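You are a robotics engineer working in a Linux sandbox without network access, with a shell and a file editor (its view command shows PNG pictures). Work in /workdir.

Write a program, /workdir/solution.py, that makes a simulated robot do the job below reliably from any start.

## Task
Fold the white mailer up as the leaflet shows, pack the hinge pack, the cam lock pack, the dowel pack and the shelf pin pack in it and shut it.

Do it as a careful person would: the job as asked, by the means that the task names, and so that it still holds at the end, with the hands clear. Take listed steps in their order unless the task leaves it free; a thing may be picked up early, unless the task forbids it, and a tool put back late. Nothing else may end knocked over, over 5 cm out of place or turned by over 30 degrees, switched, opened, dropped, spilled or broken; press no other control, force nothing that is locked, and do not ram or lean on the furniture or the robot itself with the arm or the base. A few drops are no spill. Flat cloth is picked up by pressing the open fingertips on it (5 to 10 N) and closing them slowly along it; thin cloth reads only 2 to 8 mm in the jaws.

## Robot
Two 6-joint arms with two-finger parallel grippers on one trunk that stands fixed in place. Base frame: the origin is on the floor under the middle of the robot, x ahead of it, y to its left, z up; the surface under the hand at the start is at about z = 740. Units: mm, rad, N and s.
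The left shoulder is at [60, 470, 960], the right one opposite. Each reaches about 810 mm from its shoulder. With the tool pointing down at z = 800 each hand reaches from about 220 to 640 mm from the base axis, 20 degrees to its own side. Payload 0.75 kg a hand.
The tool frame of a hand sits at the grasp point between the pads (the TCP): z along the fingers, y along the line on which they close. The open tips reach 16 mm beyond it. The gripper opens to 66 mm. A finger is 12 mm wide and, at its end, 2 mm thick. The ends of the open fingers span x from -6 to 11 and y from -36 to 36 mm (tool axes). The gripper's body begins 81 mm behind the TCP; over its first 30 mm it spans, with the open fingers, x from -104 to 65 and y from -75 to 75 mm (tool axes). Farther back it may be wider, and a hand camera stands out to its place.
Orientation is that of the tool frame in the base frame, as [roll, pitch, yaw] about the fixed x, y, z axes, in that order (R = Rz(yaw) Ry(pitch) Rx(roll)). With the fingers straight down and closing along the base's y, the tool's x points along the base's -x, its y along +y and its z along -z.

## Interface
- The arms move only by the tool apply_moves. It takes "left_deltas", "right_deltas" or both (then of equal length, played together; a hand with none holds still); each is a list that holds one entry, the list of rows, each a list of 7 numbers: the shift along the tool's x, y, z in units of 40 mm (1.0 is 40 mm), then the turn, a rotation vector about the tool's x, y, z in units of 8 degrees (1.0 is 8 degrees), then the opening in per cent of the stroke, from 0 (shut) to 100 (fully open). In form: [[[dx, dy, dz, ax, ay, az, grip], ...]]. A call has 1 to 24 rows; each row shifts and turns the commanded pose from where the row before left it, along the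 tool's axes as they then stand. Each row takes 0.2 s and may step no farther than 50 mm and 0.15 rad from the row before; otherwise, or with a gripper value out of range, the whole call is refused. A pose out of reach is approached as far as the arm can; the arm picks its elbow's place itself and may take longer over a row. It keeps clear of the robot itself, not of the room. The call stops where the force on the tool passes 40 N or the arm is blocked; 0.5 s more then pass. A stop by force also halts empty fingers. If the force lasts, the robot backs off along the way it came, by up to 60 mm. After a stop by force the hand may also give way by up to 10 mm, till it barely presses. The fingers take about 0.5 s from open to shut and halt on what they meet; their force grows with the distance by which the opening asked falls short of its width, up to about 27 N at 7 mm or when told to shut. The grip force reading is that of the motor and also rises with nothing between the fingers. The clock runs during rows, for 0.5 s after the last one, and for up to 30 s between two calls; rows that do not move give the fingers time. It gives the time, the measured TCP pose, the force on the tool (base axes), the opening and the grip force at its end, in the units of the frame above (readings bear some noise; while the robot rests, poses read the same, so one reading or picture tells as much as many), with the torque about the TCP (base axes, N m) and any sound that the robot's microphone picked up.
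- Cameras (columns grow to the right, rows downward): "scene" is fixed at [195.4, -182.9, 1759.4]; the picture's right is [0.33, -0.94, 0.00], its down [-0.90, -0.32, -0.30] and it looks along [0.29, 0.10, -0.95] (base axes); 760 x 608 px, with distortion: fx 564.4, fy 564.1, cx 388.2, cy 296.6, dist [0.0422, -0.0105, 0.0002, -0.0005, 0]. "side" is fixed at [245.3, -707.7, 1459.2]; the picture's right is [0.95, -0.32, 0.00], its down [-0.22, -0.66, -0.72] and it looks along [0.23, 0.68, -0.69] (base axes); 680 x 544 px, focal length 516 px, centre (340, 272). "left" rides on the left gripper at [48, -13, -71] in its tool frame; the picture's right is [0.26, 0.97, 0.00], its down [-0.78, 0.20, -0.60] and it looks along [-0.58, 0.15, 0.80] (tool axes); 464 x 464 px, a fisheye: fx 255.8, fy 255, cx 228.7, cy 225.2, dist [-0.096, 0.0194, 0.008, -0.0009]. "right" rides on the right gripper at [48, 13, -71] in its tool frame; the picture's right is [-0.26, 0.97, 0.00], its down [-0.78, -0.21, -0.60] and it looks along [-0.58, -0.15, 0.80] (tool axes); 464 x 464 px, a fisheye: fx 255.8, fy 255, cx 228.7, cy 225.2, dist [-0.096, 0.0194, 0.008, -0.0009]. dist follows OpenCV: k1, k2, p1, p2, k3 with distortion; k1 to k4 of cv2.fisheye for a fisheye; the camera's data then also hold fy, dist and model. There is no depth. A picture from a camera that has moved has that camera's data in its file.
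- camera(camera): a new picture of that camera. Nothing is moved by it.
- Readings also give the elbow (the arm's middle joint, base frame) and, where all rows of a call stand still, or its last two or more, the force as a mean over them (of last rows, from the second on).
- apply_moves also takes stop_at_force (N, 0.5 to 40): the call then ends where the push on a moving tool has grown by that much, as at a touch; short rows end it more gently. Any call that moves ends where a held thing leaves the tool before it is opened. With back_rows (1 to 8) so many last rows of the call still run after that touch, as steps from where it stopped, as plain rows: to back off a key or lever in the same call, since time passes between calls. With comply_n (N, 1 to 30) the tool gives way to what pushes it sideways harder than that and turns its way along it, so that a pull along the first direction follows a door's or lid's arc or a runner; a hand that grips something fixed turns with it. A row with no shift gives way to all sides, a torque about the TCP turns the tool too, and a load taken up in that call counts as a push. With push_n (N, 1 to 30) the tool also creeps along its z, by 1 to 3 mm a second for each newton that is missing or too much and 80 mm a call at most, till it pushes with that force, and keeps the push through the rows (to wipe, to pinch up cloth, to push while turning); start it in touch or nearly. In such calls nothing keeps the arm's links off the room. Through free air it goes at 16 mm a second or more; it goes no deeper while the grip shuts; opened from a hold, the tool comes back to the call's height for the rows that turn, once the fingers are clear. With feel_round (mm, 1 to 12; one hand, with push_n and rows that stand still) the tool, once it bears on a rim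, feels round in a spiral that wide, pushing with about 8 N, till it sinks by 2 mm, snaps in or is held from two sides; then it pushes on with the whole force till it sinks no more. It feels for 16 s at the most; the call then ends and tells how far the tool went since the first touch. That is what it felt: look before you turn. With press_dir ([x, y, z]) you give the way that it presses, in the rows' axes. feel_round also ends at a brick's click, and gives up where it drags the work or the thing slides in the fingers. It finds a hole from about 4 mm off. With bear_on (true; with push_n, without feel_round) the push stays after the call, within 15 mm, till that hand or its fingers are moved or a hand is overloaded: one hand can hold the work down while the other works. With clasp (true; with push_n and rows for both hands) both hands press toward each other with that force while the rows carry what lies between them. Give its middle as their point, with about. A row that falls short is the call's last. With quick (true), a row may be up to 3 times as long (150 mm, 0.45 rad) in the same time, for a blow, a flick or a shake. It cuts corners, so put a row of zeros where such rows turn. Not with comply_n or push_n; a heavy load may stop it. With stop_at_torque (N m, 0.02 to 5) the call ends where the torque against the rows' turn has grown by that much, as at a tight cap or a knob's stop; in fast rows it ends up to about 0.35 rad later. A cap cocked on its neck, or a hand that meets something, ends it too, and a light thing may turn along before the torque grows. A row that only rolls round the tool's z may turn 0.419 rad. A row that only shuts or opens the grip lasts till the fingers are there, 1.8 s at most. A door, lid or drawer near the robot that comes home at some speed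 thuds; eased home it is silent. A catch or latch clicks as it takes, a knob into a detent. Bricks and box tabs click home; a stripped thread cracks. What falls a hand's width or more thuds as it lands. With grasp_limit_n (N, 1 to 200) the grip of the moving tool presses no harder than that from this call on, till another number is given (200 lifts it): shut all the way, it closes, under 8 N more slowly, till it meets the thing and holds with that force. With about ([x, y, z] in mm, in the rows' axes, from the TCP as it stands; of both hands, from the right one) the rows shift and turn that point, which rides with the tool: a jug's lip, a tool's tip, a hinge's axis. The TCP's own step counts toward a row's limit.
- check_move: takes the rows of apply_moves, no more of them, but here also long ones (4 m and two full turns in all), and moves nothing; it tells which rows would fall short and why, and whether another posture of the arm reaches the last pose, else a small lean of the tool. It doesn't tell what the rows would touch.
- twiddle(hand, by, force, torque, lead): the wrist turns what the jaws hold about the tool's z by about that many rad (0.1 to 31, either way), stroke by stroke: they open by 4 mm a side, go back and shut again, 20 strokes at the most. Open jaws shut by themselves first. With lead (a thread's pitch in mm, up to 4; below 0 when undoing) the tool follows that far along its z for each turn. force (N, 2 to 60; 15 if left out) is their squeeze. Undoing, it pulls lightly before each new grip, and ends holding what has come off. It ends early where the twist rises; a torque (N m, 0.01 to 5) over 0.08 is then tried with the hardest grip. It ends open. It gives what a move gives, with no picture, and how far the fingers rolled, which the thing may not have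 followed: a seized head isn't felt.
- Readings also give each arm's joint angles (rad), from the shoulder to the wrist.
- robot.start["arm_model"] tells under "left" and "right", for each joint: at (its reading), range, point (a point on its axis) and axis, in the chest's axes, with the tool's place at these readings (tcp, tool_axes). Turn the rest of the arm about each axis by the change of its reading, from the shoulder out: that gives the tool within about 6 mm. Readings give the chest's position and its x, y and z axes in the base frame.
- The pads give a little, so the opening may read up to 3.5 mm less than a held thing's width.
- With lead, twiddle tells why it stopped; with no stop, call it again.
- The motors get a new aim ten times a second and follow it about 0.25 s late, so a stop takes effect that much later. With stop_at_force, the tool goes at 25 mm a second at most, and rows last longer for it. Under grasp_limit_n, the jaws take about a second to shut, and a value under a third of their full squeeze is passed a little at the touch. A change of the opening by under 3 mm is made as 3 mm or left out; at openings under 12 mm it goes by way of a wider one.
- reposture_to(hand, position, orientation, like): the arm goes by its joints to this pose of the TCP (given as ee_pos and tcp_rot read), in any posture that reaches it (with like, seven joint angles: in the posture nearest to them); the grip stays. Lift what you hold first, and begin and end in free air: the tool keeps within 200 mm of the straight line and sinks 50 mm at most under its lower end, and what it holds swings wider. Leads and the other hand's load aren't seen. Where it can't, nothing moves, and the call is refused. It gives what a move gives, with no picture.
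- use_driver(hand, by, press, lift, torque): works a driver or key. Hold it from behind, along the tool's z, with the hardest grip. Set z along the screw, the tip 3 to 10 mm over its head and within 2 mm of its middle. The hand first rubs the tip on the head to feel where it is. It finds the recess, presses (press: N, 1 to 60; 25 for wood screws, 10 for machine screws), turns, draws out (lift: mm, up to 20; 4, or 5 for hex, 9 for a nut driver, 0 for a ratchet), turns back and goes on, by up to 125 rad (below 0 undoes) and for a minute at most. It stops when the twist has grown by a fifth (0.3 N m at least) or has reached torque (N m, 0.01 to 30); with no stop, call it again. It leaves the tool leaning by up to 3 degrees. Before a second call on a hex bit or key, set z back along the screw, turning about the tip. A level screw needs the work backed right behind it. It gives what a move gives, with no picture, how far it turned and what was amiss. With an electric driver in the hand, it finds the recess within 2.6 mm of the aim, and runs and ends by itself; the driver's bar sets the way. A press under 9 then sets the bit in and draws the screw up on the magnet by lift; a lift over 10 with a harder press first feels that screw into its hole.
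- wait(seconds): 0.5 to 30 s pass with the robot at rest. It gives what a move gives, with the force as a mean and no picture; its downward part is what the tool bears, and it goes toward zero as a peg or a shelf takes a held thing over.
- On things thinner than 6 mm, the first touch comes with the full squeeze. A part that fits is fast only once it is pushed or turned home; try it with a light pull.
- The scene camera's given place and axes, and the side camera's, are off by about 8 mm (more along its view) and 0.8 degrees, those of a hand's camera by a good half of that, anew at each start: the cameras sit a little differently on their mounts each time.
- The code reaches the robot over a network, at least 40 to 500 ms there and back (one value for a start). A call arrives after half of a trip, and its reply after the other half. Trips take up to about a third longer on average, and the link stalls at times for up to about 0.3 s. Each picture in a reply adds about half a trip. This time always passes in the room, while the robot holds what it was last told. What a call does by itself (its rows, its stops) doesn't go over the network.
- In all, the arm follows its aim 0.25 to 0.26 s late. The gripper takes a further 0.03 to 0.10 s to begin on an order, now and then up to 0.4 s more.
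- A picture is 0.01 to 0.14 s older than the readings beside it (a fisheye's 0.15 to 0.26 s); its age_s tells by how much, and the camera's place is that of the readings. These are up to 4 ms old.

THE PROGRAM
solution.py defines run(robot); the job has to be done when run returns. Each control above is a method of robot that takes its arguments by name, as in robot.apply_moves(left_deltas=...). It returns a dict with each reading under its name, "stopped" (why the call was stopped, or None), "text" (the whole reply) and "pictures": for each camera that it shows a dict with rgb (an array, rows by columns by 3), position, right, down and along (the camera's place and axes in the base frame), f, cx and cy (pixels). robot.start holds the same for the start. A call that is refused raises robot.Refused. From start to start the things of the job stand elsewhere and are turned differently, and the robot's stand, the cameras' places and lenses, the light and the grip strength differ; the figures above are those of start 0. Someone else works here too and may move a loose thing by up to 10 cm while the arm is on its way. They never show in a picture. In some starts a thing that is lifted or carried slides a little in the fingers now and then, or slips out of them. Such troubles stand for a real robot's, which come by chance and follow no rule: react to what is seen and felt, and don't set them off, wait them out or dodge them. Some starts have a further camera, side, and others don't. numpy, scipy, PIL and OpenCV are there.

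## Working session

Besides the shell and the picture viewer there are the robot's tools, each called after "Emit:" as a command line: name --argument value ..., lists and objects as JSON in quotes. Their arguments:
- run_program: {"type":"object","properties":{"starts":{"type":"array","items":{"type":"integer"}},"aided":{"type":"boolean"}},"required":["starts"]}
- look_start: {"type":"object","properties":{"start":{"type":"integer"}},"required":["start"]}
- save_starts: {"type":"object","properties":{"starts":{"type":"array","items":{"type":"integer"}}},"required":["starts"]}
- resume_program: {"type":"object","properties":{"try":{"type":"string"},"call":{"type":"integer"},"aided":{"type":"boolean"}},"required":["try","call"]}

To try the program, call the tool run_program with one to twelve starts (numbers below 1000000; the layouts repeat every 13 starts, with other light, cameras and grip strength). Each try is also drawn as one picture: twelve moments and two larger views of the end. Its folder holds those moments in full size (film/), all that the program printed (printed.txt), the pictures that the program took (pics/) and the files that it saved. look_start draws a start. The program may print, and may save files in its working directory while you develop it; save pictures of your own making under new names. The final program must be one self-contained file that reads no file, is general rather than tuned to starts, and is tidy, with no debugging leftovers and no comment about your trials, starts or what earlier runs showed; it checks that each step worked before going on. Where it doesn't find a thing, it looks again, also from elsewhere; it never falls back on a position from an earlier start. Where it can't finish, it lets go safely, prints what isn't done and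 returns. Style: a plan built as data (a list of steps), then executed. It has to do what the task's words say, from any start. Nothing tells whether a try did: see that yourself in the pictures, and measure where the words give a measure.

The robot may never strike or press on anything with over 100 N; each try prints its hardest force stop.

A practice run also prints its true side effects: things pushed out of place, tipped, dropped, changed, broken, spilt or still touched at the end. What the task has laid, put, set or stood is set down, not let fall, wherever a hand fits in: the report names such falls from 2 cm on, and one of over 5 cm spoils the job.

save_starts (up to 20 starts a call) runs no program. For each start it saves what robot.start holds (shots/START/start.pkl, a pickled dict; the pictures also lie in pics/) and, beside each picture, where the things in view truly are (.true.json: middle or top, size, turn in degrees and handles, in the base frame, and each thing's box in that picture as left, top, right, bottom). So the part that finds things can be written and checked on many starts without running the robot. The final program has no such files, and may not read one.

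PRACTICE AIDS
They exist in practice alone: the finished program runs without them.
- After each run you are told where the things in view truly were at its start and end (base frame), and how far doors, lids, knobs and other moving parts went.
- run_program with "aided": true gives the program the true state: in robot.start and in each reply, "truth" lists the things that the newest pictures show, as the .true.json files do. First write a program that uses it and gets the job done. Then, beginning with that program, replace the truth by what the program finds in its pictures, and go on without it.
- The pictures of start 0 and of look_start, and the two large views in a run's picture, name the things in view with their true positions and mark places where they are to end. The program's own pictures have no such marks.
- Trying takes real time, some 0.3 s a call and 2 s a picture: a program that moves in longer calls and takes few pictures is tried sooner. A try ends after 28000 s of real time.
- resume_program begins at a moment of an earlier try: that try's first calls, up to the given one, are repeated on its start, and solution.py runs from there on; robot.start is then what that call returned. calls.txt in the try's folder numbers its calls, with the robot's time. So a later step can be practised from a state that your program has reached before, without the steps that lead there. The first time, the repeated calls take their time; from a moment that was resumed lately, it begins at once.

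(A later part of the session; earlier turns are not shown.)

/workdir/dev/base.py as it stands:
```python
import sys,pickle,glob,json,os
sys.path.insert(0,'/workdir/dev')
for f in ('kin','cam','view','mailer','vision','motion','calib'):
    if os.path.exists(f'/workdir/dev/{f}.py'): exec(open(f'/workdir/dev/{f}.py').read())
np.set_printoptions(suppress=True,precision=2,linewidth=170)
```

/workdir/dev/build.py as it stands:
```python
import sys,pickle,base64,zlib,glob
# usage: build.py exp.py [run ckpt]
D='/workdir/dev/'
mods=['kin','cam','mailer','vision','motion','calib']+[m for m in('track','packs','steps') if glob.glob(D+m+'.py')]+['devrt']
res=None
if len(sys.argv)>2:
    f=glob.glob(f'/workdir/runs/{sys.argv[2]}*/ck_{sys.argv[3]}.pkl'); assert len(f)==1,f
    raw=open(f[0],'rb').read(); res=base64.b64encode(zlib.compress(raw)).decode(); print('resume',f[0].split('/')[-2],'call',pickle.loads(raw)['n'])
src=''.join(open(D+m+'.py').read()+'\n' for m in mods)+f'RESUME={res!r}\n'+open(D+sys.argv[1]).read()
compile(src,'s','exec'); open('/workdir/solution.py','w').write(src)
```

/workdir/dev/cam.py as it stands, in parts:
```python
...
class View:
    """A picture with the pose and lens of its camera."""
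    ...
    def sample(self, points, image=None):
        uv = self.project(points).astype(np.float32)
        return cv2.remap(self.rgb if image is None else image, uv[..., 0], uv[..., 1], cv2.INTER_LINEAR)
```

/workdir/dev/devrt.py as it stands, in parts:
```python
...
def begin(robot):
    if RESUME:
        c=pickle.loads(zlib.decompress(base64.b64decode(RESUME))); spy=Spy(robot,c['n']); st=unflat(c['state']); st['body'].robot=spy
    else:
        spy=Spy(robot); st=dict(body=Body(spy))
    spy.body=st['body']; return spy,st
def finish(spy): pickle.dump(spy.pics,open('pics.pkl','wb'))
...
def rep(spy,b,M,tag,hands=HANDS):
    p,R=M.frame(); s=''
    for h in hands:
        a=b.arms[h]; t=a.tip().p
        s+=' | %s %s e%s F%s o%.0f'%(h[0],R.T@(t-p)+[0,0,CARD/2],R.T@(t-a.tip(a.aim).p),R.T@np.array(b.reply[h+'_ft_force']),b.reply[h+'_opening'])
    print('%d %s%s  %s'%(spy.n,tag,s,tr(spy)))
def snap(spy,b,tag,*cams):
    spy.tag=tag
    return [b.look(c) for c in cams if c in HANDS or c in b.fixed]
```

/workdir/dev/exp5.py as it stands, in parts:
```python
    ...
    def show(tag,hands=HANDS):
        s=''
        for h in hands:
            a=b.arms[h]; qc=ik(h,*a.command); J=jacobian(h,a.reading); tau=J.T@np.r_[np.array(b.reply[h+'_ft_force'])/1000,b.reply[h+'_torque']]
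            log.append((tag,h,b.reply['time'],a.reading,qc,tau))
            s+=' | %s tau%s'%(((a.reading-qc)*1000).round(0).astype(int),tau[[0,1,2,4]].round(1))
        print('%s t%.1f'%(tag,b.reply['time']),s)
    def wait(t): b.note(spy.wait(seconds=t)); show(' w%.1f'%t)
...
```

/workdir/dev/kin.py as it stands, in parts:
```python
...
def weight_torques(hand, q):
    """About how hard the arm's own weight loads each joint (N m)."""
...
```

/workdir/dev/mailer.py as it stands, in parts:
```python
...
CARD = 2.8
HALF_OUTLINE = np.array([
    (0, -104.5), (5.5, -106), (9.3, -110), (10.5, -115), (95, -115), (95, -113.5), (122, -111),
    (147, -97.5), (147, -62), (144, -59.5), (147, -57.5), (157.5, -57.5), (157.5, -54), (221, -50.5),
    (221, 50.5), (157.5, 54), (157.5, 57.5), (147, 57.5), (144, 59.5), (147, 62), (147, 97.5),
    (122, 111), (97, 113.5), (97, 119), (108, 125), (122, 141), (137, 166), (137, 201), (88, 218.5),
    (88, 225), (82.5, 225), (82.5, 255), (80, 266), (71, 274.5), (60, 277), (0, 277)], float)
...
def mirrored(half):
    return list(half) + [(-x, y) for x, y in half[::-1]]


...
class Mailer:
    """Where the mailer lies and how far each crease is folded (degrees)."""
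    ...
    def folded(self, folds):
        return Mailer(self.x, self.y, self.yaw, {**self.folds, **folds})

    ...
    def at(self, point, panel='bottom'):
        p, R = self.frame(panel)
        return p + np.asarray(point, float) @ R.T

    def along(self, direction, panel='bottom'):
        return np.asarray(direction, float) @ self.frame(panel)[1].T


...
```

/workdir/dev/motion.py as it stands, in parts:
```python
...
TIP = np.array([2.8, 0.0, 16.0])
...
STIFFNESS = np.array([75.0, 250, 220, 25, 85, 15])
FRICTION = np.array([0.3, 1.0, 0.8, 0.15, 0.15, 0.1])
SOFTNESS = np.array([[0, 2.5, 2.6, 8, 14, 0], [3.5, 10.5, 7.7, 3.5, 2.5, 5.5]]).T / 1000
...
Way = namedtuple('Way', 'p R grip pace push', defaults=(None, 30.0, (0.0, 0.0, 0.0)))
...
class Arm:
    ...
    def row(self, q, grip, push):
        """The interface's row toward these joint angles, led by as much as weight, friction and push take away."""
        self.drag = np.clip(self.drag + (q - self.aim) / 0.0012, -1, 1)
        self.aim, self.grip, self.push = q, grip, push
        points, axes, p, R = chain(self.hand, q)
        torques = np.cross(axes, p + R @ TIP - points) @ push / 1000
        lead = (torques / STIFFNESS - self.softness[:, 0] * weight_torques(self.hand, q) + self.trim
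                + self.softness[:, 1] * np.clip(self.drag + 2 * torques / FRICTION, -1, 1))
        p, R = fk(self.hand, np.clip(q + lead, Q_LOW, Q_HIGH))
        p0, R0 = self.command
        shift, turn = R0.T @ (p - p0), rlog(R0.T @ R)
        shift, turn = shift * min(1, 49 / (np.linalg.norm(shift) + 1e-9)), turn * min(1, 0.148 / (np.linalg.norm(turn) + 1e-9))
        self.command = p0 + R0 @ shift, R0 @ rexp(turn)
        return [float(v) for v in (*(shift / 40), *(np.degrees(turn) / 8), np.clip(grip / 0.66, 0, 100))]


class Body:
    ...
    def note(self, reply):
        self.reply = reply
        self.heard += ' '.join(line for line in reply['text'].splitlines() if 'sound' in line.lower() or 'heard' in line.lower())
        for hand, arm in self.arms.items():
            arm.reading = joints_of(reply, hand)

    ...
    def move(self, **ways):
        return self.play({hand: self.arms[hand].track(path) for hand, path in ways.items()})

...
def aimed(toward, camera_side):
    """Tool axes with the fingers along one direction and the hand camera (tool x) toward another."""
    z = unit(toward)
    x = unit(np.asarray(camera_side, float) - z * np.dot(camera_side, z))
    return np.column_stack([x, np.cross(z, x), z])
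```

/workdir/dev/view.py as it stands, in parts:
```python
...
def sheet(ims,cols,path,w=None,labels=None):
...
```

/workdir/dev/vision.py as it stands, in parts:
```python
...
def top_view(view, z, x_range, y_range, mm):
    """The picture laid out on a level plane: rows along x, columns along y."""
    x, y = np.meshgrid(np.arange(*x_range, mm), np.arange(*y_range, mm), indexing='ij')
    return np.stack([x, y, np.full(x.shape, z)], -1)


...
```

```bash
cd /workdir; head -30 runs/009_start4/printed.txt | cut -c1-200; cat > dev/show.py <<'E'
# usage: show.py run [first last] [w] -> tmp/s.png
import sys,glob,pickle
sys.path.insert(0,'/workdir/dev'); from view import *
P=pickle.load(open(glob.glob(f'/workdir/runs/{sys.argv[1]}*/pics.pkl')[0],'rb'))
a=int(sys.argv[2]) if len(sys.argv)>2 else 0; b=int(sys.argv[3]) if len(sys.argv)>3 else 10**6
P=[p for p in P if a<=p['n']<=b]; w=int(sys.argv[4]) if len(sys.argv)>4 else 400
sheet([p['pic']['rgb'] for p in P],min(len(P),max(1,1600//w)),'/workdir/tmp/s.png',w,['%d %s %s'%(p['n'],p['tag'],p['cam']) for p in P]); print(len(P))
E
python3 dev/show.py 009 36 70
```

```text
calibration [0.1 0.1 1.5 1.  2.  1.6 1.5 1.4 2.1 2.8 1.4 2.  0.8 1.1 1.2 1.8 0.9 0.9 0.9 0.9]
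329.16643297193224 42.45377320680936 -86.32137567603942
left [[ 0.   2.1  2.6 12.1  5.   0. ]
 [ 2.6 10.4  8.2  0.8  2.3  5.1]]
right [[ 0.   2.5  1.8 12.9  5.4  0.1]
 [ 3.  12.7  8.3  1.1  1.1  7. ]]
CKPT cal 34
35 above | r [50.3 -0.7 15.6] e[ 0.3 -0.7  0.6] F[-1.   0.2  2.1] o0  M[330.0, 42.0, 741.0] -86.0 t0 
36 hold | r [50.4 -1.1  2.5] e[ 0.4 -1.1 -0.5] F[-1.9  0.8 17. ] o0  M[330.0, 42.0, 741.0] -86.0 t0 
37 tilt 15 | l [-233.7   -1.6   11.4] e[-1.7 -1.6 -0.6] F[0.7 1.  1.7] o0  M[330.0, 42.0, 741.0] -86.0 t0 
39   -232 1 | l [-234.5   -2.8   -0.7] e[-2.5 -2.8 -1.7] F[-1.3  0.5  4.9] o0  M[330.0, 42.0, 741.0] -86.0 t0 
40   -223 1 | l [-233.6   -2.1   -0.6] e[-10.6  -2.1  -1.6] F[-10.7  -4.9  10.2] o0  M[330.0, 42.0, 741.0] -86.0 t0 
41   -223 1 | l [-221.7   -1.7   -0. ] e[ 1.3 -1.7 -1. ] F[-4.2 -2.   2.6] o0  M[330.0, 42.0, 741.0] -86.0 t0 
42   -223 3 | l [-221.9   -1.8    2.8] e[ 1.1 -1.8 -0.2] F[-5.1  0.3 -2.9] o0  M[330.0, 42.0, 741.0] -86.0 t0 low=1
43   -223 6 | l [-221.4   -1.     5.9] e[ 1.6 -1.  -0.1] F[-5.7  0.5 -3.9] o0  M[330.0, 42.0, 741.0] -86.0 t0 liw=1 low=2 lwt=1
44   -222 12 | l [-216.9   -0.2   14.2] e[ 5.1 -0.2  2.2] F[-0.7  0.2 -3.5] o0  M[331.0, 42.0, 741.0] -86.0 t0 liw=1 lwt=1
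46   -220 20 | l [-214.4    0.    22.4] e[5.6 0.  2.4] F[-0.5 -0.4 -3. ] o0  M[331.0, 42.0, 741.0] -86.0 t0 liw=1 lwt=1
47   -210 20 | l [-211.1   -0.2   19.5] e[-1.1 -0.2 -0.5] F[-1.9 -2.3  1.2] o0  M[331.0, 42.0, 741.0] -86.0 t0 liw=1 lwt=1
48   -195 20 | l [-195.7   -0.2   19.3] e[-0.7 -0.2 -0.7] F[-2.4 -3.   0.8] o0  M[331.0, 42.0, 741.0] -86.0 t0 liw=1 lwt=1
50 back | l [-239.3   -0.9   20.4] e[ 0.7 -0.9  0.4] F[ 2.2  2.1 -1.6] o0  M[331.0, 42.0, 741.0] -86.0 t0 liw=1 lwt=1
51 tilt 25 | l [-234.    -1.7   11.8] e[-2.  -1.7 -0.2] F[ 0.4 -0.3  1.4] o0  M[331.0, 42.0, 741.0] -86.0 t0 liw=1 lwt=1
53   -232 1 | l [-234.8   -2.2   -0.5] e[-2.8 -2.2 -1.5] F[-5.  -4.1  9.9] o0  M[331.0, 42.0, 741.0] -86.0 t0 liw=1 lwt=1
54   -223 1 | l [-234.4   -2.1   -0.5] e[-11.4  -2.1  -1.5] F[-15.7  -9.1  19.1] o0  M[331.0, 42.0, 741.0] -86.0 t0 liw=1 lwt=1
55   -223 1 | l [-220.8   -2.4    0.8] e[ 2.2 -2.4 -0.2] F[-3.6 -2.7  3. ] o0  M[330.0, 42.0, 741.0] -86.0 t0 liw=1 lwt=1
56   -223 3 | l [-220.2   -2.7    3.1] e[ 2.8 -2.7  0.1] F[-2.1 -0.5 -4. ] o0  M[330.0, 42.0, 741.0] -86.0 t0 liw=1 low=2 lwt=1
57   -223 6 | l [-220.    -2.7    6.6] e[ 3.  -2.7  0.6] F[-3.7 -2.5 -3. ] o0  M[330.0, 42.0, 741.0] -86.0 t0 liw=1 low=3 lwt=2
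58   -222 12 | l [-219.8   -1.8   12.5] e[ 2.2 -1.8  0.5] F[-3.3 -1.4 -2.9] o0  M[330.0, 42.0, 741.0] -86.0 t0 liw=3 low=5 lwt=3
60   -220 20 | l [-218.4   -1.2   20.5] e[ 1.6 -1.2  0.5] F[-4.3 -1.3 -4. ] o0  M[331.0, 42.0, 741.0] -86.0 t0 liw=4 low=7 lwt=5
61   -210 20 | l [-218.7   -0.1   16.7] e[-8.7 -0.1 -3.3] F[-8.3 -3.9  2.7] o0  M[331.0, 41.0, 741.0] -87.0 t0 liw=6 low=4 lwt=6
62   -195 20 | l [-214.     5.8   15.4] e[-19.    5.8  -4.6] F[-18.2  -4.    5.3] o0  M[333.0, 37.0, 741.0] -87.0 t0 liw=10 lwt=9 row=1
7
```

View /workdir/tmp/s.png

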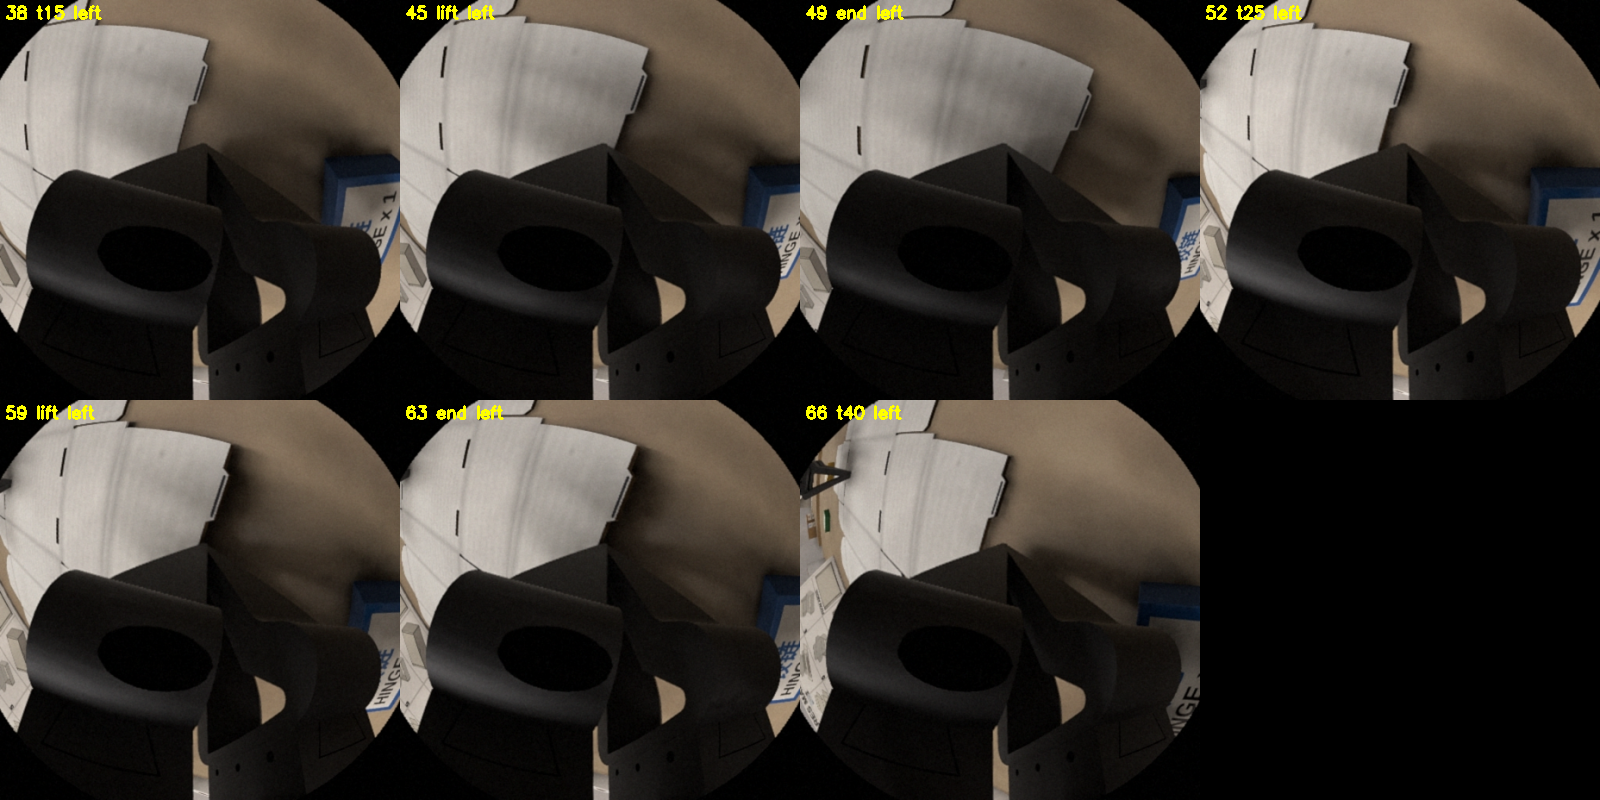

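```bash
cd /workdir/dev; cat > exp7.py <<'E'
def run(robot):
    spy,st=begin(robot); b=st['body']
    try:
        M=st['M']
        def W(x,y,z,R,pace=30,push=(0,0,0),grip=0): return Way(M.at((x,y,z-CARD/2)),R,grip,pace,M.along(push))
        def A(panel,ang,pt,R,pace=6,push=(0,0,0)):
            m=M.folded({panel:ang}); return Way(m.at(pt,panel),R,0,pace,m.along(push,panel))
        Rh=aimed(M.along((-0.6,0.2,-1)),M.along((0,-1,0)))
        b.move(right=[W(20,85,120,Rh),W(20,85,15,Rh),W(20,85,3,Rh,5),W(20,85,3,Rh,5,(0,0,-5)),W(20,85,3,Rh,5,(0,0,-12))]); rep(spy,b,M,'hold',['right'])
        t=np.radians(25); R=aimed(M.along((np.sin(t),0,-np.cos(t))),M.along((0,-1,0)))
        b.move(left=[W(-153,80,80,R),W(-153,80,10,R)]); snap(spy,b,'pre','left')
        b.move(left=[W(-153,80,1,R,4,(0,0,-1))]); rep(spy,b,M,'down',['left'])
        b.move(left=[W(-148.5,80,0.5,R,4,(5,0,-1))]); rep(spy,b,M,'in',['left'])
        P='left back ear'
        for a0,a1 in ((0,10),(10,20),(20,35),(35,50),(50,65)):
            b.move(left=[A(P,a,(-148.5,80,-0.7),R,4,(5,0,0)) for a in np.linspace(a0,a1,4)[1:]]); rep(spy,b,M,'carry %d'%a1,['left'])
        snap(spy,b,'65','left')
        b.move(left=[A(P,65,(-165,80,-0.7),R)]); rep(spy,b,M,'free',['left'])
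        b.note(spy.wait(seconds=5)); rep(spy,b,M,'wait',['left'])
        Rv=aimed(M.along((0.6,0,-1)),M.along((0,-1,0)))
        for top in (45,90,120,150,175):
            now=spy.truth[P]['now']
            if now<12: break
            b.move(left=[W(-165,80,70,Rv),W(-165,80,3+0.25*now,Rv,15)]+[A(P,a,(-135,80,-4),Rv,8) for a in np.linspace(now,top,10)]); rep(spy,b,M,'push %d'%top,['left'])
            snap(spy,b,'p%d'%top,'left')
            b.move(left=[A(P,a,(-135,80,-4),Rv,8) for a in np.linspace(top,30,10)]+[W(-165,80,25,Rv)]); rep(spy,b,M,'free',['left'])
            b.note(spy.wait(seconds=5)); rep(spy,b,M,'wait',['left'])
        b.note(spy.wait(seconds=30)); rep(spy,b,M,'wait',['left'])
    finally: finish(spy)
E
python3 build.py exp7.py 009 cal
```

```text
resume 009_start4 call 34
```

Emit:
resume_program --try "009_start4" --call 34 --aided true

```text
start 4: the program ran to its end; ended at 124 s after 15 calls; force stops 0; side effects: sp mailer back is still touched; picture: runs/010_start4/film.png
truly, at the start (base frame, mm): white mailer middle [330.0, 42.0, 741.0], turned -86.0 degrees; hinge pack middle [310.0, 368.0, 751.0], turned -146.0 degrees; white mailer inside top [334.0, 42.0, 743.0], turned -86.0 degrees; cam lock pack middle [442.0, 282.0, 749.0], turned 2.0 degrees; dowel pack middle [369.0, -250.0, 749.0], turned 126.0 degrees; shelf pin pack middle [506.0, -282.0, 748.0], turned -17.0 degrees; white mailer right front ear middle [254.0, -83.0, 741.0], turned to -0.0 degrees (shut 90.0, open 0.0); white mailer right outer wall middle [339.0, -86.0, 741.0], turned to -0.0 degrees (shut 90.0, open 0.0); white mailer right wall top middle [341.0, -118.0, 741.0], turned to 0.0 degrees (shut 90.0, open 0.0); white mailer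 right inner wall middle [343.0, -151.0, 741.0], turned to 0.0 degrees (shut 90.0, open 0.0); white mailer front wall middle [245.0, 36.0, 741.0], turned to 0.0 degrees (shut 90.0, open 0.0); white mailer right back ear middle [423.0, -72.0, 741.0], turned to 0.0 degrees (shut 90.0, open 0.0); white mailer back wall middle [416.0, 48.0, 741.0], turned to -0.0 degrees (shut 90.0, open 0.0); white mailer left back ear middle [406.0, 168.0, 741.0], turned to 0.0 degrees (shut 90.0, open 0.0); white mailer left lid wing middle [494.0, 162.0, 741.0], turned to 0.0 degrees (shut 90.0, open 0.0); white mailer left inner wall middle [317.0, 235.0, 741.0], turned to 0.0 degrees (shut 90.0, open 0.0)
truly, at the end (base frame, mm): white mailer middle [330.0, 42.0, 742.0], turned -86.0 degrees; hinge pack middle [310.0, 368.0, 751.0], turned -146.0 degrees; white mailer inside top [334.0, 42.0, 743.0], turned -86.0 degrees; cam lock pack middle [442.0, 282.0, 749.0], turned 2.0 degrees; dowel pack middle [369.0, -250.0, 749.0], turned 126.0 degrees; shelf pin pack middle [506.0, -282.0, 748.0], turned -17.0 degrees; white mailer back wall middle [416.0, 48.0, 741.0], turned to 0.0 degrees (shut 90.0, open 0.0); white mailer left back ear middle [406.0, 167.0, 742.0], turned to 0.0 degrees (shut 90.0, open 0.0); white mailer lid middle [500.0, 54.0, 741.0], turned to 0.0 degrees (shut 90.0, open 0.0); white mailer right back ear middle [423.0, -72.0, 742.0], turned to 0.0 degrees (shut 90.0, open 0.0); white mailer left outer wall middle [321.0, 170.0, 742.0], turned to 0.0 degrees (shut 90.0, open 0.0); white mailer left wall top middle [319.0, 202.0, 742.0], turned to -0.0 degrees (shut 90.0, open 0.0); white mailer right lid wing middle [508.0, -55.0, 742.0], turned to 0.1 degrees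 (shut 90.0, open 0.0); white mailer left lid wing middle [494.0, 162.0, 742.0], turned to 0.0 degrees (shut 90.0, open 0.0); white mailer left inner wall middle [317.0, 235.0, 742.0], turned to -0.0 degrees (shut 90.0, open 0.0); white mailer right outer wall middle [339.0, -86.0, 742.0], turned to 0.0 degrees (shut 90.0, open 0.0)
truly, parts that move: white mailer right front ear turns from 90 (shut) to 0 (open) degrees: -0 at the start, -0 to -0 on the way, -0 at the end; white mailer right outer wall turns from 90 (shut) to 0 (open) degrees: -0 at the start, -0 to -0 on the way, 0 at the end; white mailer right wall top turns from 90 (shut) to 0 (open) degrees: 0 at the start, 0 to 0 on the way, -0 at the end; white mailer right inner wall turns from 90 (shut) to 0 (open) degrees: 0 at the start, 0 to 0 on the way, 0 at the end; white mailer front wall turns from 90 (shut) to 0 (open) degrees: 0 at the start, 0 to 0 on the way, -0 at the end; white mailer right back ear turns from 90 (shut) to 0 (open) degrees: 0 at the start, 0 to 0 on the way, 0 at the end; white mailer back wall turns from 90 (shut) to 0 (open) degrees: -0 at the start, -0 to -0 on the way, 0 at the end; white mailer left back ear turns from 90 (shut) to 0 (open) degrees: 0 at the start, 0 to 0 on the way, 0 at the end
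36 hold | r [19.7 84.2  2.8] e[-0.3 -0.8 -0.2] F[-2.8  2.1 13.3] o0  M[330.0, 42.0, 741.0] -86.0 t0 
39 down | l [-153.2   78.1   -0.2] e[-0.2 -1.9 -1.2] F[-1.7 -2.9  1.9] o0  M[330.0, 42.0, 742.0] -86.0 t0 
40 in | l [-139.4   75.3    3.5] e[ 9.1 -4.7  3. ] F[-1.7 -3.2  1.4] o0  M[330.0, 42.0, 742.0] -86.0 t0 
41 carry 10 | l [-138.3   76.7   12.4] e[ 9.5 -3.3  2.4] F[-0.7  0.1 -3.4] o0  M[330.0, 42.0, 742.0] -86.0 t0 
42 carry 20 | l [-136.9   76.9   18.8] e[ 8.6 -3.1 -0.3] F[ 0.2  2.  -3.2] o0  M[330.0, 42.0, 742.0] -86.0 t0 
43 carry 35 | l [-134.    72.6   23. ] e[ 5.2 -7.4 -8.5] F[-0.8 -0.1 -3.2] o0  M[330.0, 42.0, 742.0] -86.0 t0 
44 carry 50 | l [-128.2   71.2   28.9] e[  1.8  -8.8 -13. ] F[-0.1 -0.6 -2.5] o0  M[330.0, 42.0, 742.0] -86.0 t0 
45 carry 65 | l [-122.9   68.1   32.4] e[ -4.6 -11.9 -17.2] F[-1.2 -0.  -3. ] o0  M[330.0, 42.0, 742.0] -86.0 t0 
47 free | l [-126.7   77.9   61.4] e[-1.5 -2.1 -3.2] F[ 2.4  2.  -2.8] o0  M[330.0, 42.0, 742.0] -86.0 t0 
48 wait | l [-126.6   78.    63. ] e[-1.4 -2.  -1.5] F[ 0.9  1.1 -2.7] o0  M[330.0, 42.0, 742.0] -86.0 t0 
49 wait | l [-127.1   78.9   65.6] e[-1.9 -1.1  1.1] F[ 0.6  0.9 -0.8] o0  M[330.0, 42.0, 742.0] -86.0 t0
```

```bash
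cd /workdir/dev; cat > exp7.py <<'E'
def run(robot):
    spy,st=begin(robot); b=st['body']
    try:
        M=st['M']
        def W(x,y,z,R,pace=30,push=(0,0,0),grip=0): return Way(M.at((x,y,z-CARD/2))-R@[0,grip/2,0],R,grip,pace,M.along(push))
        def A(panel,ang,pt,R,pace=6,push=(0,0,0),grip=0):
            m=M.folded({panel:ang}); return Way(m.at(pt,panel)-R@[0,grip/2,0],R,grip,pace,m.along(push,panel))
        Rh=aimed(M.along((-0.6,0.2,-1)),M.along((0,-1,0)))
        b.move(right=[W(20,85,120,Rh),W(20,85,15,Rh),W(20,85,3,Rh,5),W(20,85,3,Rh,5,(0,0,-5)),W(20,85,3,Rh,5,(0,0,-12))]); rep(spy,b,M,'hold',['right'])
        t=np.radians(8); R=aimed(M.along((np.sin(t),0,-np.cos(t))),M.along((0,-1,0))); G=66
        b.move(left=[W(-152,82,80,R,grip=G),W(-152,82,10,R,grip=G)]); snap(spy,b,'pre','left')
        b.move(left=[W(-152,82,0,R,4,(0,0,-1),G)]); rep(spy,b,M,'down',['left'])
        b.move(left=[W(-147,82,0,R,2,(1,0,-1),G),W(-147,82,0,R,2,(4,0,-3),G)]); rep(spy,b,M,'in',['left'])
        b.move(left=[W(-147,82,0,R,2,(4,0,0),G)]); rep(spy,b,M,'in',['left'])
        P='left back ear'
        for a0,a1 in ((0,10),(10,20),(20,35),(35,50),(50,65)):
            b.move(left=[A(P,a,(-147,82,-1.4),R,4,(4,0,0),G) for a in np.linspace(a0,a1,4)[1:]]); rep(spy,b,M,'carry %d'%a1,['left'])
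        snap(spy,b,'65','left')
        b.move(left=[A(P,65,(-165,82,-0.7),R,grip=G)]); rep(spy,b,M,'free',['left'])
        b.note(spy.wait(seconds=5)); rep(spy,b,M,'wait',['left'])
        Rv=aimed(M.along((0.6,0,-1)),M.along((0,-1,0)))
        for top in (45,90,120,150,175):
            now=spy.truth[P]['now']
            if now<12: break
            b.move(left=[W(-165,80,70,Rv),W(-165,80,3+0.25*now,Rv,15)]+[A(P,a,(-135,80,-4),Rv,8) for a in np.linspace(now,top,10)]); rep(spy,b,M,'push %d'%top,['left'])
            snap(spy,b,'p%d'%top,'left')
            b.move(left=[A(P,a,(-135,80,-4),Rv,8) for a in np.linspace(top,30,10)]+[W(-165,80,25,Rv)]); rep(spy,b,M,'free',['left'])
            b.note(spy.wait(seconds=5)); rep(spy,b,M,'wait',['left'])
        b.note(spy.wait(seconds=30)); rep(spy,b,M,'wait',['left'])
    finally: finish(spy)
E
python3 build.py exp7.py 009 cal
```

```text
resume 009_start4 call 34
```

Emit:
resume_program --try "009_start4" --call 34 --aided true

```text
start 4: the program ran to its end; ended at 126 s after 16 calls; force stops 0; side effects: sp mailer back is still touched; picture: runs/011_start4/film.png
truly, at the start (base frame, mm): white mailer middle [330.0, 42.0, 741.0], turned -86.0 degrees; hinge pack middle [310.0, 368.0, 751.0], turned -146.0 degrees; white mailer inside top [334.0, 42.0, 743.0], turned -86.0 degrees; cam lock pack middle [442.0, 282.0, 749.0], turned 2.0 degrees; dowel pack middle [369.0, -250.0, 749.0], turned 126.0 degrees; shelf pin pack middle [506.0, -282.0, 748.0], turned -17.0 degrees; white mailer right front ear middle [254.0, -83.0, 741.0], turned to -0.0 degrees (shut 90.0, open 0.0); white mailer right outer wall middle [339.0, -86.0, 741.0], turned to -0.0 degrees (shut 90.0, open 0.0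); white mailer right wall top middle [341.0, -118.0, 741.0], turned to 0.0 degrees (shut 90.0, open 0.0); white mailer right inner wall middle [343.0, -151.0, 741.0], turned to 0.0 degrees (shut 90.0, open 0.0); white mailer front wall middle [245.0, 36.0, 741.0], turned to 0.0 degrees (shut 90.0, open 0.0); white mailer right back ear middle [423.0, -72.0, 741.0], turned to 0.0 degrees (shut 90.0, open 0.0); white mailer back wall middle [416.0, 48.0, 741.0], turned to -0.0 degrees (shut 90.0, open 0.0); white mailer left back ear middle [406.0, 168.0, 741.0], turned to 0.0 degrees (shut 90.0, open 0.0); white mailer left lid wing middle [494.0, 162.0, 741.0], turned to 0.0 degrees (shut 90.0, open 0.0); white mailer left inner wall middle [317.0, 235.0, 741.0], turned to 0.0 degrees (shut 90.0, open 0.0)
truly, at the end (base frame, mm): white mailer middle [330.0, 42.0, 742.0], turned -86.0 degrees; hinge pack middle [310.0, 368.0, 751.0], turned -146.0 degrees; white mailer inside top [334.0, 42.0, 743.0], turned -86.0 degrees; cam lock pack middle [442.0, 282.0, 749.0], turned 2.0 degrees; dowel pack middle [369.0, -250.0, 749.0], turned 126.0 degrees; shelf pin pack middle [506.0, -282.0, 748.0], turned -17.0 degrees; white mailer back wall middle [416.0, 48.0, 741.0], turned to 0.0 degrees (shut 90.0, open 0.0); white mailer left back ear middle [407.0, 167.0, 744.0], turned to 4.9 degrees (shut 90.0, open 0.0); white mailer right back ear middle [423.0, -72.0, 742.0], turned to 0.0 degrees (shut 90.0, open 0.0); white mailer lid middle [500.0, 54.0, 741.0], turned to 0.0 degrees (shut 90.0, open 0.0); white mailer right lid wing middle [509.0, -55.0, 742.0], turned to 0.1 degrees (shut 90.0, open 0.0); white mailer left lid wing middle [494.0, 162.0, 742.0], turned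 to 0.0 degrees (shut 90.0, open 0.0); white mailer left outer wall middle [322.0, 170.0, 742.0], turned to 0.0 degrees (shut 90.0, open 0.0); white mailer right outer wall middle [339.0, -86.0, 742.0], turned to 0.0 degrees (shut 90.0, open 0.0); white mailer left wall top middle [319.0, 203.0, 742.0], turned to -0.0 degrees (shut 90.0, open 0.0); white mailer left inner wall middle [317.0, 235.0, 742.0], turned to -0.0 degrees (shut 90.0, open 0.0)
truly, parts that move: white mailer right front ear turns from 90 (shut) to 0 (open) degrees: -0 at the start, -0 to -0 on the way, -0 at the end; white mailer right outer wall turns from 90 (shut) to 0 (open) degrees: -0 at the start, -0 to -0 on the way, 0 at the end; white mailer right wall top turns from 90 (shut) to 0 (open) degrees: 0 at the start, 0 to 0 on the way, -0 at the end; white mailer right inner wall turns from 90 (shut) to 0 (open) degrees: 0 at the start, 0 to 0 on the way, 0 at the end; white mailer front wall turns from 90 (shut) to 0 (open) degrees: 0 at the start, 0 to 0 on the way, -0 at the end; white mailer right back ear turns from 90 (shut) to 0 (open) degrees: 0 at the start, 0 to 0 on the way, 0 at the end; white mailer back wall turns from 90 (shut) to 0 (open) degrees: -0 at the start, -0 to -0 on the way, 0 at the end; white mailer left back ear turns from 90 (shut) to 0 (open) degrees: 0 at the start, 0 to 23.3 on the way, 4.9 at the end
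36 hold | r [20.4 84.9  3.1] e[ 0.4 -0.1  0.1] F[-2.4  2.  13.5] o0  M[330.0, 42.0, 742.0] -86.0 t0 
39 down | l [-120.7   81.3    3.6] e[-1.4 -0.7 -1. ] F[-0.9 -0.5  2.4] o66  M[330.0, 42.0, 742.0] -86.0 t0 
40 in | l [-114.1   81.9    4.3] e[ 0.3 -0.1 -0.3] F[-9.2 -3.5  2.7] o66  M[330.0, 42.0, 742.0] -86.0 t0 
41 in | l [-113.8   82.2    4.6] e[ 0.6  0.2 -0. ] F[-6.  -0.1 -2.2] o66  M[330.0, 42.0, 742.0] -86.0 t0 
42 carry 10 | l [-113.1   82.4   10.8] e[ 0.7  0.4 -2.8] F[-4.6  0.8 -3.6] o66  M[330.0, 42.0, 742.0] -86.0 t0 lbe=7
43 carry 20 | l [-112.3   82.6   18.7] e[-0.6  0.6 -3.7] F[-4.2  0.6 -3.2] o66  M[330.0, 42.0, 742.0] -86.0 t0 lbe=16
44 carry 35 | l [-110.    82.5   24.9] e[-4.3  0.5 -9.8] F[-4.7  1.3 -3.1] o66  M[330.0, 42.0, 742.0] -86.0 t0 lbe=23
45 carry 50 | l [-94.3  75.6  35.6] e[ 2.5 -6.4 -9.3] F[-1.8  0.5 -1.7] o66  M[330.0, 42.0, 742.0] -86.0 t0 lbe=5
46 carry 65 | l [-87.4  74.9  41.8] e[ -1.8  -7.1 -10.8] F[-2.1 -0.9 -0.7] o66  M[330.0, 42.0, 742.0] -86.0 t0 lbe=5
48 free | l [-93.   80.1  67.9] e[-0.5 -1.9 -1.2] F[ 4.2  3.2 -2.5] o66  M[330.0, 42.0, 742.0] -86.0 t0 lbe=5
49 wait | l [-93.6  80.2  68.1] e[-1.1 -1.8 -1. ] F[ 2.4  3.7 -1.9] o66  M[330.0, 42.0, 742.0] -86.0 t0 lbe=5
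50 wait | l [-95.   82.   70.9] e[-2.4  0.   1.8] F[ 1.   2.  -1.6] o66  M[330.0, 42.0, 742.0] -86.0 t0 lbe=5
```

```bash
cd /workdir/dev; python3 - <<'E'
s=open('motion.py').read()
s=s.replace('''        torques = np.cross(axes, p + R @ TIP - points) @ push / 1000
        lead = (torques / STIFFNESS - self.softness[:, 0] * weight_torques(self.hand, q) + self.trim
                + self.softness[:, 1] * np.clip(self.drag + 2 * torques / FRICTION, -1, 1))
''','''        torques = np.cross(axes, p + R @ TIP - points) @ push / 1000 + FRICTION * self.drag
        slack = np.maximum(self.softness[:, 1] - FRICTION / STIFFNESS, 0)
        lead = (torques / STIFFNESS + slack * np.clip(torques / FRICTION, -1, 1) + self.trim
                - self.softness[:, 0] * weight_torques(self.hand, q))
''').replace('FRICTION = np.array([0.3, 1.0, 0.8, 0.15, 0.15, 0.1])','FRICTION = np.array([0.15, 0.95, 0.75, 0.04, 0.12, 0.06])')
open('motion.py','w').write(s)
E
cat > exp7.py <<'E'
def run(robot):
    spy,st=begin(robot); b=st['body']
    try:
        M=st['M']
        def W(x,y,z,R,pace=30,push=(0,0,0),grip=0): return Way(M.at((x,y,z-CARD/2))-R@[0,grip/2,0],R,grip,pace,M.along(push))
        def A(panel,ang,pt,R,pace=6,push=(0,0,0),grip=0):
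            m=M.folded({panel:ang}); return Way(m.at(pt,panel)-R@[0,grip/2,0],R,grip,pace,M.along(push))
        Rh=aimed(M.along((-0.6,0.2,-1)),M.along((0,-1,0)))
        b.move(right=[W(20,85,120,Rh),W(20,85,15,Rh),W(20,85,3,Rh,5),W(20,85,3,Rh,5,(0,0,-5)),W(20,85,3,Rh,5,(0,0,-12))]); rep(spy,b,M,'hold',['right'])
        t=np.radians(8); R=aimed(M.along((np.sin(t),0,-np.cos(t))),M.along((0,-1,0))); G=66
        b.move(left=[W(-152,82,80,R,grip=G),W(-152,82,10,R,grip=G)]); snap(spy,b,'pre','left')
        b.move(left=[W(-152,82,0,R,4,(0,0,-1),G)]); rep(spy,b,M,'down',['left'])
        b.move(left=[W(-147,82,0,R,2,(1,0,-1),G),W(-147,82,0,R,2,(4,0,-3),G)]); rep(spy,b,M,'in',['left'])
        P='left back ear'
        for a0,a1 in ((0,15),(15,25),(25,35)):
            b.move(left=[A(P,a,(-147,82,-1.4),R,4,(4,0,0),G) for a in np.linspace(a0,a1,4)[1:]]); rep(spy,b,M,'carry %d'%a1,['left'])
        b.move(left=[A(P,20,(-160,82,-0.7),R,grip=G)]); rep(spy,b,M,'free',['left'])
        t=np.radians(30); Rv=aimed(M.along((np.sin(t),0,-np.cos(t))),M.along((0,-1,0)))
        for top in (45,70,90,120,150,175):
            now=spy.truth[P]['now']
            if now<3: break
            ways=[W(-160,80,2+0.2*now,Rv,15,grip=G),W(-147,80,2+0.2*now,Rv,5,grip=G)] if now<25 else [W(-160,80,10,Rv,15,grip=G)]
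            b.move(left=ways+[A(P,a,(-140,80,-2),Rv,6,grip=G) for a in np.linspace(max(now,15),top,10)]); rep(spy,b,M,'push %d'%top,['left'])
            snap(spy,b,'p%d'%top,'left')
            b.move(left=[A(P,a,(-140,80,-2),Rv,12,grip=G) for a in np.linspace(top,20,10)]+[W(-160,80,15,Rv,grip=G)]); rep(spy,b,M,'free',['left'])
        b.note(spy.wait(seconds=30)); rep(spy,b,M,'wait',['left'])
    finally: finish(spy)
E
python3 build.py exp7.py 009 cal
```

```text
resume 009_start4 call 34
```

Emit:
resume_program --try "009_start4" --call 34 --aided true

```text
start 4: the program ran to its end; ended at 173 s after 32 calls; force stops 0; side effects: sp mailer back is still touched; picture: runs/012_start4/film.png
truly, at the start (base frame, mm): white mailer middle [330.0, 42.0, 741.0], turned -86.0 degrees; hinge pack middle [310.0, 368.0, 751.0], turned -146.0 degrees; white mailer inside top [334.0, 42.0, 743.0], turned -86.0 degrees; cam lock pack middle [442.0, 282.0, 749.0], turned 2.0 degrees; dowel pack middle [369.0, -250.0, 749.0], turned 126.0 degrees; shelf pin pack middle [506.0, -282.0, 748.0], turned -17.0 degrees; white mailer right front ear middle [254.0, -83.0, 741.0], turned to -0.0 degrees (shut 90.0, open 0.0); white mailer right outer wall middle [339.0, -86.0, 741.0], turned to -0.0 degrees (shut 90.0, open 0.0); white mailer right wall top middle [341.0, -118.0, 741.0], turned to 0.0 degrees (shut 90.0, open 0.0); white mailer right inner wall middle [343.0, -151.0, 741.0], turned to 0.0 degrees (shut 90.0, open 0.0); white mailer front wall middle [245.0, 36.0, 741.0], turned to 0.0 degrees (shut 90.0, open 0.0); white mailer right back ear middle [423.0, -72.0, 741.0], turned to 0.0 degrees (shut 90.0, open 0.0); white mailer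 back wall middle [416.0, 48.0, 741.0], turned to -0.0 degrees (shut 90.0, open 0.0); white mailer left back ear middle [406.0, 168.0, 741.0], turned to 0.0 degrees (shut 90.0, open 0.0); white mailer left lid wing middle [494.0, 162.0, 741.0], turned to 0.0 degrees (shut 90.0, open 0.0); white mailer left inner wall middle [317.0, 235.0, 741.0], turned to 0.0 degrees (shut 90.0, open 0.0)
truly, at the end (base frame, mm): white mailer middle [330.0, 42.0, 742.0], turned -86.0 degrees; hinge pack middle [310.0, 368.0, 751.0], turned -146.0 degrees; white mailer inside top [334.0, 42.0, 743.0], turned -86.0 degrees; cam lock pack middle [442.0, 282.0, 749.0], turned 2.0 degrees; dowel pack middle [369.0, -250.0, 749.0], turned 126.0 degrees; shelf pin pack middle [506.0, -282.0, 748.0], turned -17.0 degrees; white mailer back wall middle [416.0, 48.0, 741.0], turned to 0.0 degrees (shut 90.0, open 0.0); white mailer left back ear middle [408.0, 149.0, 766.0], turned to 74.9 degrees (shut 90.0, open 0.0); white mailer lid middle [500.0, 54.0, 741.0], turned to 0.0 degrees (shut 90.0, open 0.0); white mailer right back ear middle [423.0, -72.0, 742.0], turned to 0.1 degrees (shut 90.0, open 0.0); white mailer left outer wall middle [321.0, 170.0, 742.0], turned to 0.0 degrees (shut 90.0, open 0.0); white mailer left wall top middle [319.0, 203.0, 742.0], turned to -0.0 degrees (shut 90.0, open 0.0); white mailer left lid wing middle [494.0, 162.0, 742.0], turned to 0.1 degrees (shut 90.0, open 0.0); white mailer left inner wall middle [317.0, 235.0, 742.0], turned to -0.0 degrees (shut 90.0, open 0.0); white mailer right lid wing middle [509.0, -54.0, 742.0], turned to 0.1 degrees (shut 90.0, open 0.0); white mailer right outer wall middle [339.0, -86.0, 742.0], turned to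 0.0 degrees (shut 90.0, open 0.0)
truly, parts that move: white mailer right front ear turns from 90 (shut) to 0 (open) degrees: -0 at the start, -0 to -0 on the way, -0 at the end; white mailer right outer wall turns from 90 (shut) to 0 (open) degrees: -0 at the start, -0 to -0 on the way, 0 at the end; white mailer right wall top turns from 90 (shut) to 0 (open) degrees: 0 at the start, 0 to 0 on the way, -0 at the end; white mailer right inner wall turns from 90 (shut) to 0 (open) degrees: 0 at the start, 0 to 0 on the way, 0 at the end; white mailer front wall turns from 90 (shut) to 0 (open) degrees: 0 at the start, 0 to 0 on the way, -0 at the end; white mailer right back ear turns from 90 (shut) to 0 (open) degrees: 0 at the start, 0 to 0.1 on the way, 0.1 at the end; white mailer back wall turns from 90 (shut) to 0 (open) degrees: -0 at the start, -0 to -0 on the way, 0 at the end; white mailer left back ear turns from 90 (shut) to 0 (open) degrees: 0 at the start, 0 to 170.6 on the way, 74.9 at the end
36 hold | r [19.7 85.7  3.2] e[-0.3  0.7  0.2] F[-0.9  1.  14.8] o0  M[330.0, 42.0, 742.0] -86.0 t0 
39 down | l [-119.9   81.3    4.2] e[-0.6 -0.7 -0.4] F[0.2 0.1 1.4] o66  M[330.0, 42.0, 742.0] -86.0 t0 
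40 in | l [-114.    81.1    4.2] e[ 0.3 -0.9 -0.3] F[-7.6 -2.7  3. ] o66  M[330.0, 42.0, 742.0] -86.0 t0 
41 carry 15 | l [-112.6   81.4   15.9] e[ 0.3 -0.6 -2.2] F[-4.  -0.2 -2.7] o66  M[330.0, 42.0, 742.0] -86.0 t0 lbe=13
42 carry 25 | l [-110.4   81.6   24.7] e[-0.4 -0.4 -2. ] F[-4.4  0.8 -3.2] o66  M[330.0, 42.0, 742.0] -86.0 t0 lbe=23
43 carry 35 | l [-104.5   81.9   35.5] e[ 1.2 -0.1  0.9] F[-5.5 -0.9 -1.3] o66  M[330.0, 42.0, 742.0] -86.0 t0 lbe=36
44 free | l [-124.2   81.1   25.8] e[-0.5 -0.9 -1.8] F[ 4.7  4.1 -2.7] o66  M[330.0, 42.0, 742.0] -86.0 t0 lbe=13
45 push 45 | l [-103.4   81.    45.8] e[-3.8  1.  -2.5] F[-0.7  0.2 -4.5] o66  M[330.0, 42.0, 742.0] -86.0 t0 lbe=42
47 free | l [-132.9   80.9   30. ] e[-1.5  0.9 -1.5] F[ 2.6  3.4 -3.3] o66  M[330.0, 42.0, 742.0] -86.0 t0 lbe=19
48 push 70 | l [-86.5  81.2  58.4] e[-2.8  1.2 -1.2] F[-3.1 -2.1 -1.6] o66  M[330.0, 42.0, 742.0] -86.0 t0 lbe=66
50 free | l [-132.2   79.4   30.1] e[-0.7 -0.6 -1.4] F[ 1.6  4.1 -3. ] o66  M[330.0, 42.0, 742.0] -86.0 t0 lbe=32
51 push 90 | l [-71.   80.6  62.2] e[-2.6  0.6 -0.7] F[-5.  -3.8  0.9] o66  M[330.0, 42.0, 742.0] -86.0 t0 lbe=86
53 free | l [-132.7   79.5   30.3] e[-1.2 -0.5 -1.2] F[ 2.5  4.  -2.4] o66  M[330.0, 42.0, 742.0] -86.0 t0 lbe=44
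55 push 120 | l [-48.5  82.   59.1] e[-2.8  2.   1.2] F[-4.  -3.2  1.5] o66  M[330.0, 42.0, 742.0] -86.0 t0 lbe=115
57 free | l [-132.5   79.8   30.6] e[-1.1 -0.2 -0.9] F[ 2.6  4.5 -2.4] o66  M[330.0, 42.0, 742.0] -86.0 t0 lbe=60
59 push 150 | l [-30.2  81.2  44.2] e[-1.7  1.2  2.1] F[-3.4 -2.6  3.5] o66  M[330.0, 42.0, 742.0] -86.0 t0 lbe=144
61 free | l [-133.3   79.3   30.7] e[-1.9 -0.7 -0.8] F[ 2.4  3.4 -2.7] o66  M[330.0, 42.0, 742.0] -86.0 t0 lbe=75
63 push 175 | l [-22.4  82.3  27.2] e[-0.6  2.3  3.4] F[-2.7 -2.6  3.2] o66  M[330.0, 42.0, 742.0] -86.0 t0 lbe=170
65 free | l [-132.8   79.4   30.9] e[-1.4 -0.6 -0.6] F[ 3.6  4.2 -2.3] o66  M[330.0, 42.0, 742.0] -86.0 t0 lbe=75
66 wait | l [-133.5   78.9   33. ] e[-2.1 -1.1  1.5] F[ 0.7  0.9 -1.8] o66  M[330.0, 42.0, 742.0] -86.0 t0 lbe=75
```

```bash
cd /workdir; cat > tmp/lay.py <<'E'
exec(open('dev/base.py').read())
ims=[]
for s in range(13):
    T={}
    for f in glob.glob(f'shots/{s}/pics/*.true.json'):
        J=json.load(open(f)); J=J if isinstance(J,list) else J.get('things',J)
        for t in J: T[t['name']]=t
    if s==0: print({k:v for k,v in T.items() if 'pack' in k or k=='white mailer' or 'inside' in k or 'leaf' in k})
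    m=T['white mailer']; print(s,m['centre'][:2],m['yaw'],[(k[:3],v['centre'][:2],v['yaw']) for k,v in sorted(T.items()) if k.endswith('pack') and 'goal' not in k])
    S=pickle.load(open(f'shots/{s}/start.pkl','rb')); v=View(S['pictures']['scene'])
    g=top_view(v,741,(100,900),(-600,600),3.0)[::-1,::-1]; im=v.sample(g).copy()
    M=Mailer(340,0,-np.pi/2); o=M.at([(x,y,0) for x,y in mirrored(HALF_OUTLINE)])
    cv2.polylines(im,[np.column_stack([(600-o[:,1])/3,(900-o[:,0])/3]).astype(np.int32)],True,(255,0,0),1); ims.append(im)
sheet(ims,4,'tmp/s.png')
E
python3 tmp/lay.py
```

```text
{'white mailer': {'name': 'white mailer', 'centre': [339.0, -84.0, 741.0], 'size': [196.0, 113.0, 3.0], 'yaw': -121.0, 'tilt': 0, 'foot_top_z': [740.0, 743.0], 'box': [30, -5, 207, 171]}, 'hinge pack': {'name': 'hinge pack', 'centre': [683.0, 164.0, 751.0], 'size': [76.0, 45.0, 22.0], 'yaw': 13.0, 'tilt': 0, 'foot_top_z': [740.0, 762.0], 'box': [203, 286, 230, 318]}, 'white mailer inside': {'name': 'white mailer inside', 'top': [342.0, -86.0, 743.0], 'size': [152.0, 86.0], 'yaw': -121.0}, 'cam lock pack': {'name': 'cam lock pack', 'centre': [479.0, 331.0, 749.0], 'size': [64.0, 40.0, 18.0], 'yaw': 121.0, 'tilt': 0, 'foot_top_z': [740.0, 758.0]}, 'dowel pack': {'name': 'dowel pack', 'centre': [385.0, -405.0, 749.0], 'size': [68.0, 38.0, 18.0], 'yaw': -13.0, 'tilt': 0, 'foot_top_z': [740.0, 758.0], 'box': [-26, 80, -5, 124]}, 'shelf pin pack': {'name': 'shelf pin pack', 'centre': [567.0, -364.0, 748.0], 'size': [55.0, 36.0, 17.0], 'yaw': 8.0, 'tilt': 0, 'foot_top_z': [740.0, 757.0]}}
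0 [339.0, -84.0] -121.0 [('cam', [479.0, 331.0], 121.0), ('dow', [385.0, -405.0], -13.0), ('hin', [683.0, 164.0], 13.0), ('she', [567.0, -364.0], 8.0)]
1 [302.0, 1.0] -111.0 [('cam', [456.0, 302.0], 85.0), ('dow', [433.0, -359.0], 56.0), ('hin', [290.0, 371.0], -83.0), ('she', [510.0, -232.0], -66.0)]
2 [353.0, 53.0] -97.0 [('cam', [542.0, 285.0], 39.0), ('dow', [350.0, -240.0], 116.0), ('hin', [400.0, 411.0], 124.0), ('she', [462.0, -212.0], 41.0)]
3 [356.0, -56.0] -76.0 [('cam', [251.0, 288.0], -109.0), ('dow', [251.0, -309.0], 49.0), ('hin', [509.0, 297.0], -142.0), ('she', [547.0, -317.0], -9.0)]
4 [330.0, 42.0] -86.0 [('cam', [442.0, 282.0], 2.0), ('dow', [369.0, -250.0], 126.0), ('hin', [310.0, 368.0], -146.0), ('she', [506.0, -282.0], -17.0)]
5 [366.0, -1.0] -57.0 [('cam', [416.0, 372.0], -59.0), ('dow', [467.0, -377.0], 127.0), ('hin', [447.0, 282.0], 172.0), ('she', [529.0, -250.0], 14.0)]
6 [357.0, -32.0] -115.0 [('cam', [401.0, 339.0], 7.0), ('dow', [488.0, -304.0], -102.0), ('hin', [526.0, 344.0], -166.0), ('she', [260.0, -329.0], 141.0)]
7 [331.0, -77.0] -79.0 [('cam', [455.0, 289.0], 99.0), ('dow', [312.0, -379.0], -11.0), ('hin', [374.0, 339.0], 109.0), ('she', [450.0, -321.0], -158.0)]
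8 [311.0, 79.0] -127.0 [('cam', [458.0, 341.0], 115.0), ('dow', [369.0, -223.0], 82.0), ('hin', [431.0, 451.0], -54.0), ('she', [522.0, -258.0], 5.0)]
9 [355.0, 50.0] -94.0 [('cam', [477.0, 402.0], 91.0), ('dow', [315.0, -303.0], 132.0), ('hin', [574.0, 369.0], -149.0), ('she', [462.0, -208.0], 160.0)]
10 [369.0, 10.0] -57.0 [('cam', [550.0, 311.0], -87.0), ('dow', [435.0, -266.0], 14.0), ('hin', [669.0, 235.0], -156.0), ('she', [444.0, -342.0], -43.0)]
11 [318.0, 57.0] -115.0 [('cam', [372.0, 356.0], 152.0), ('dow', [240.0, -283.0], 128.0), ('hin', [585.0, 295.0], -37.0), ('she', [572.0, -230.0], -81.0)]
12 [334.0, -58.0] -102.0 [('cam', [534.0, 303.0], 19.0), ('dow', [509.0, -427.0], -140.0), ('hin', [334.0, 317.0], -4.0), ('she', [469.0, -291.0], 36.0)]
```

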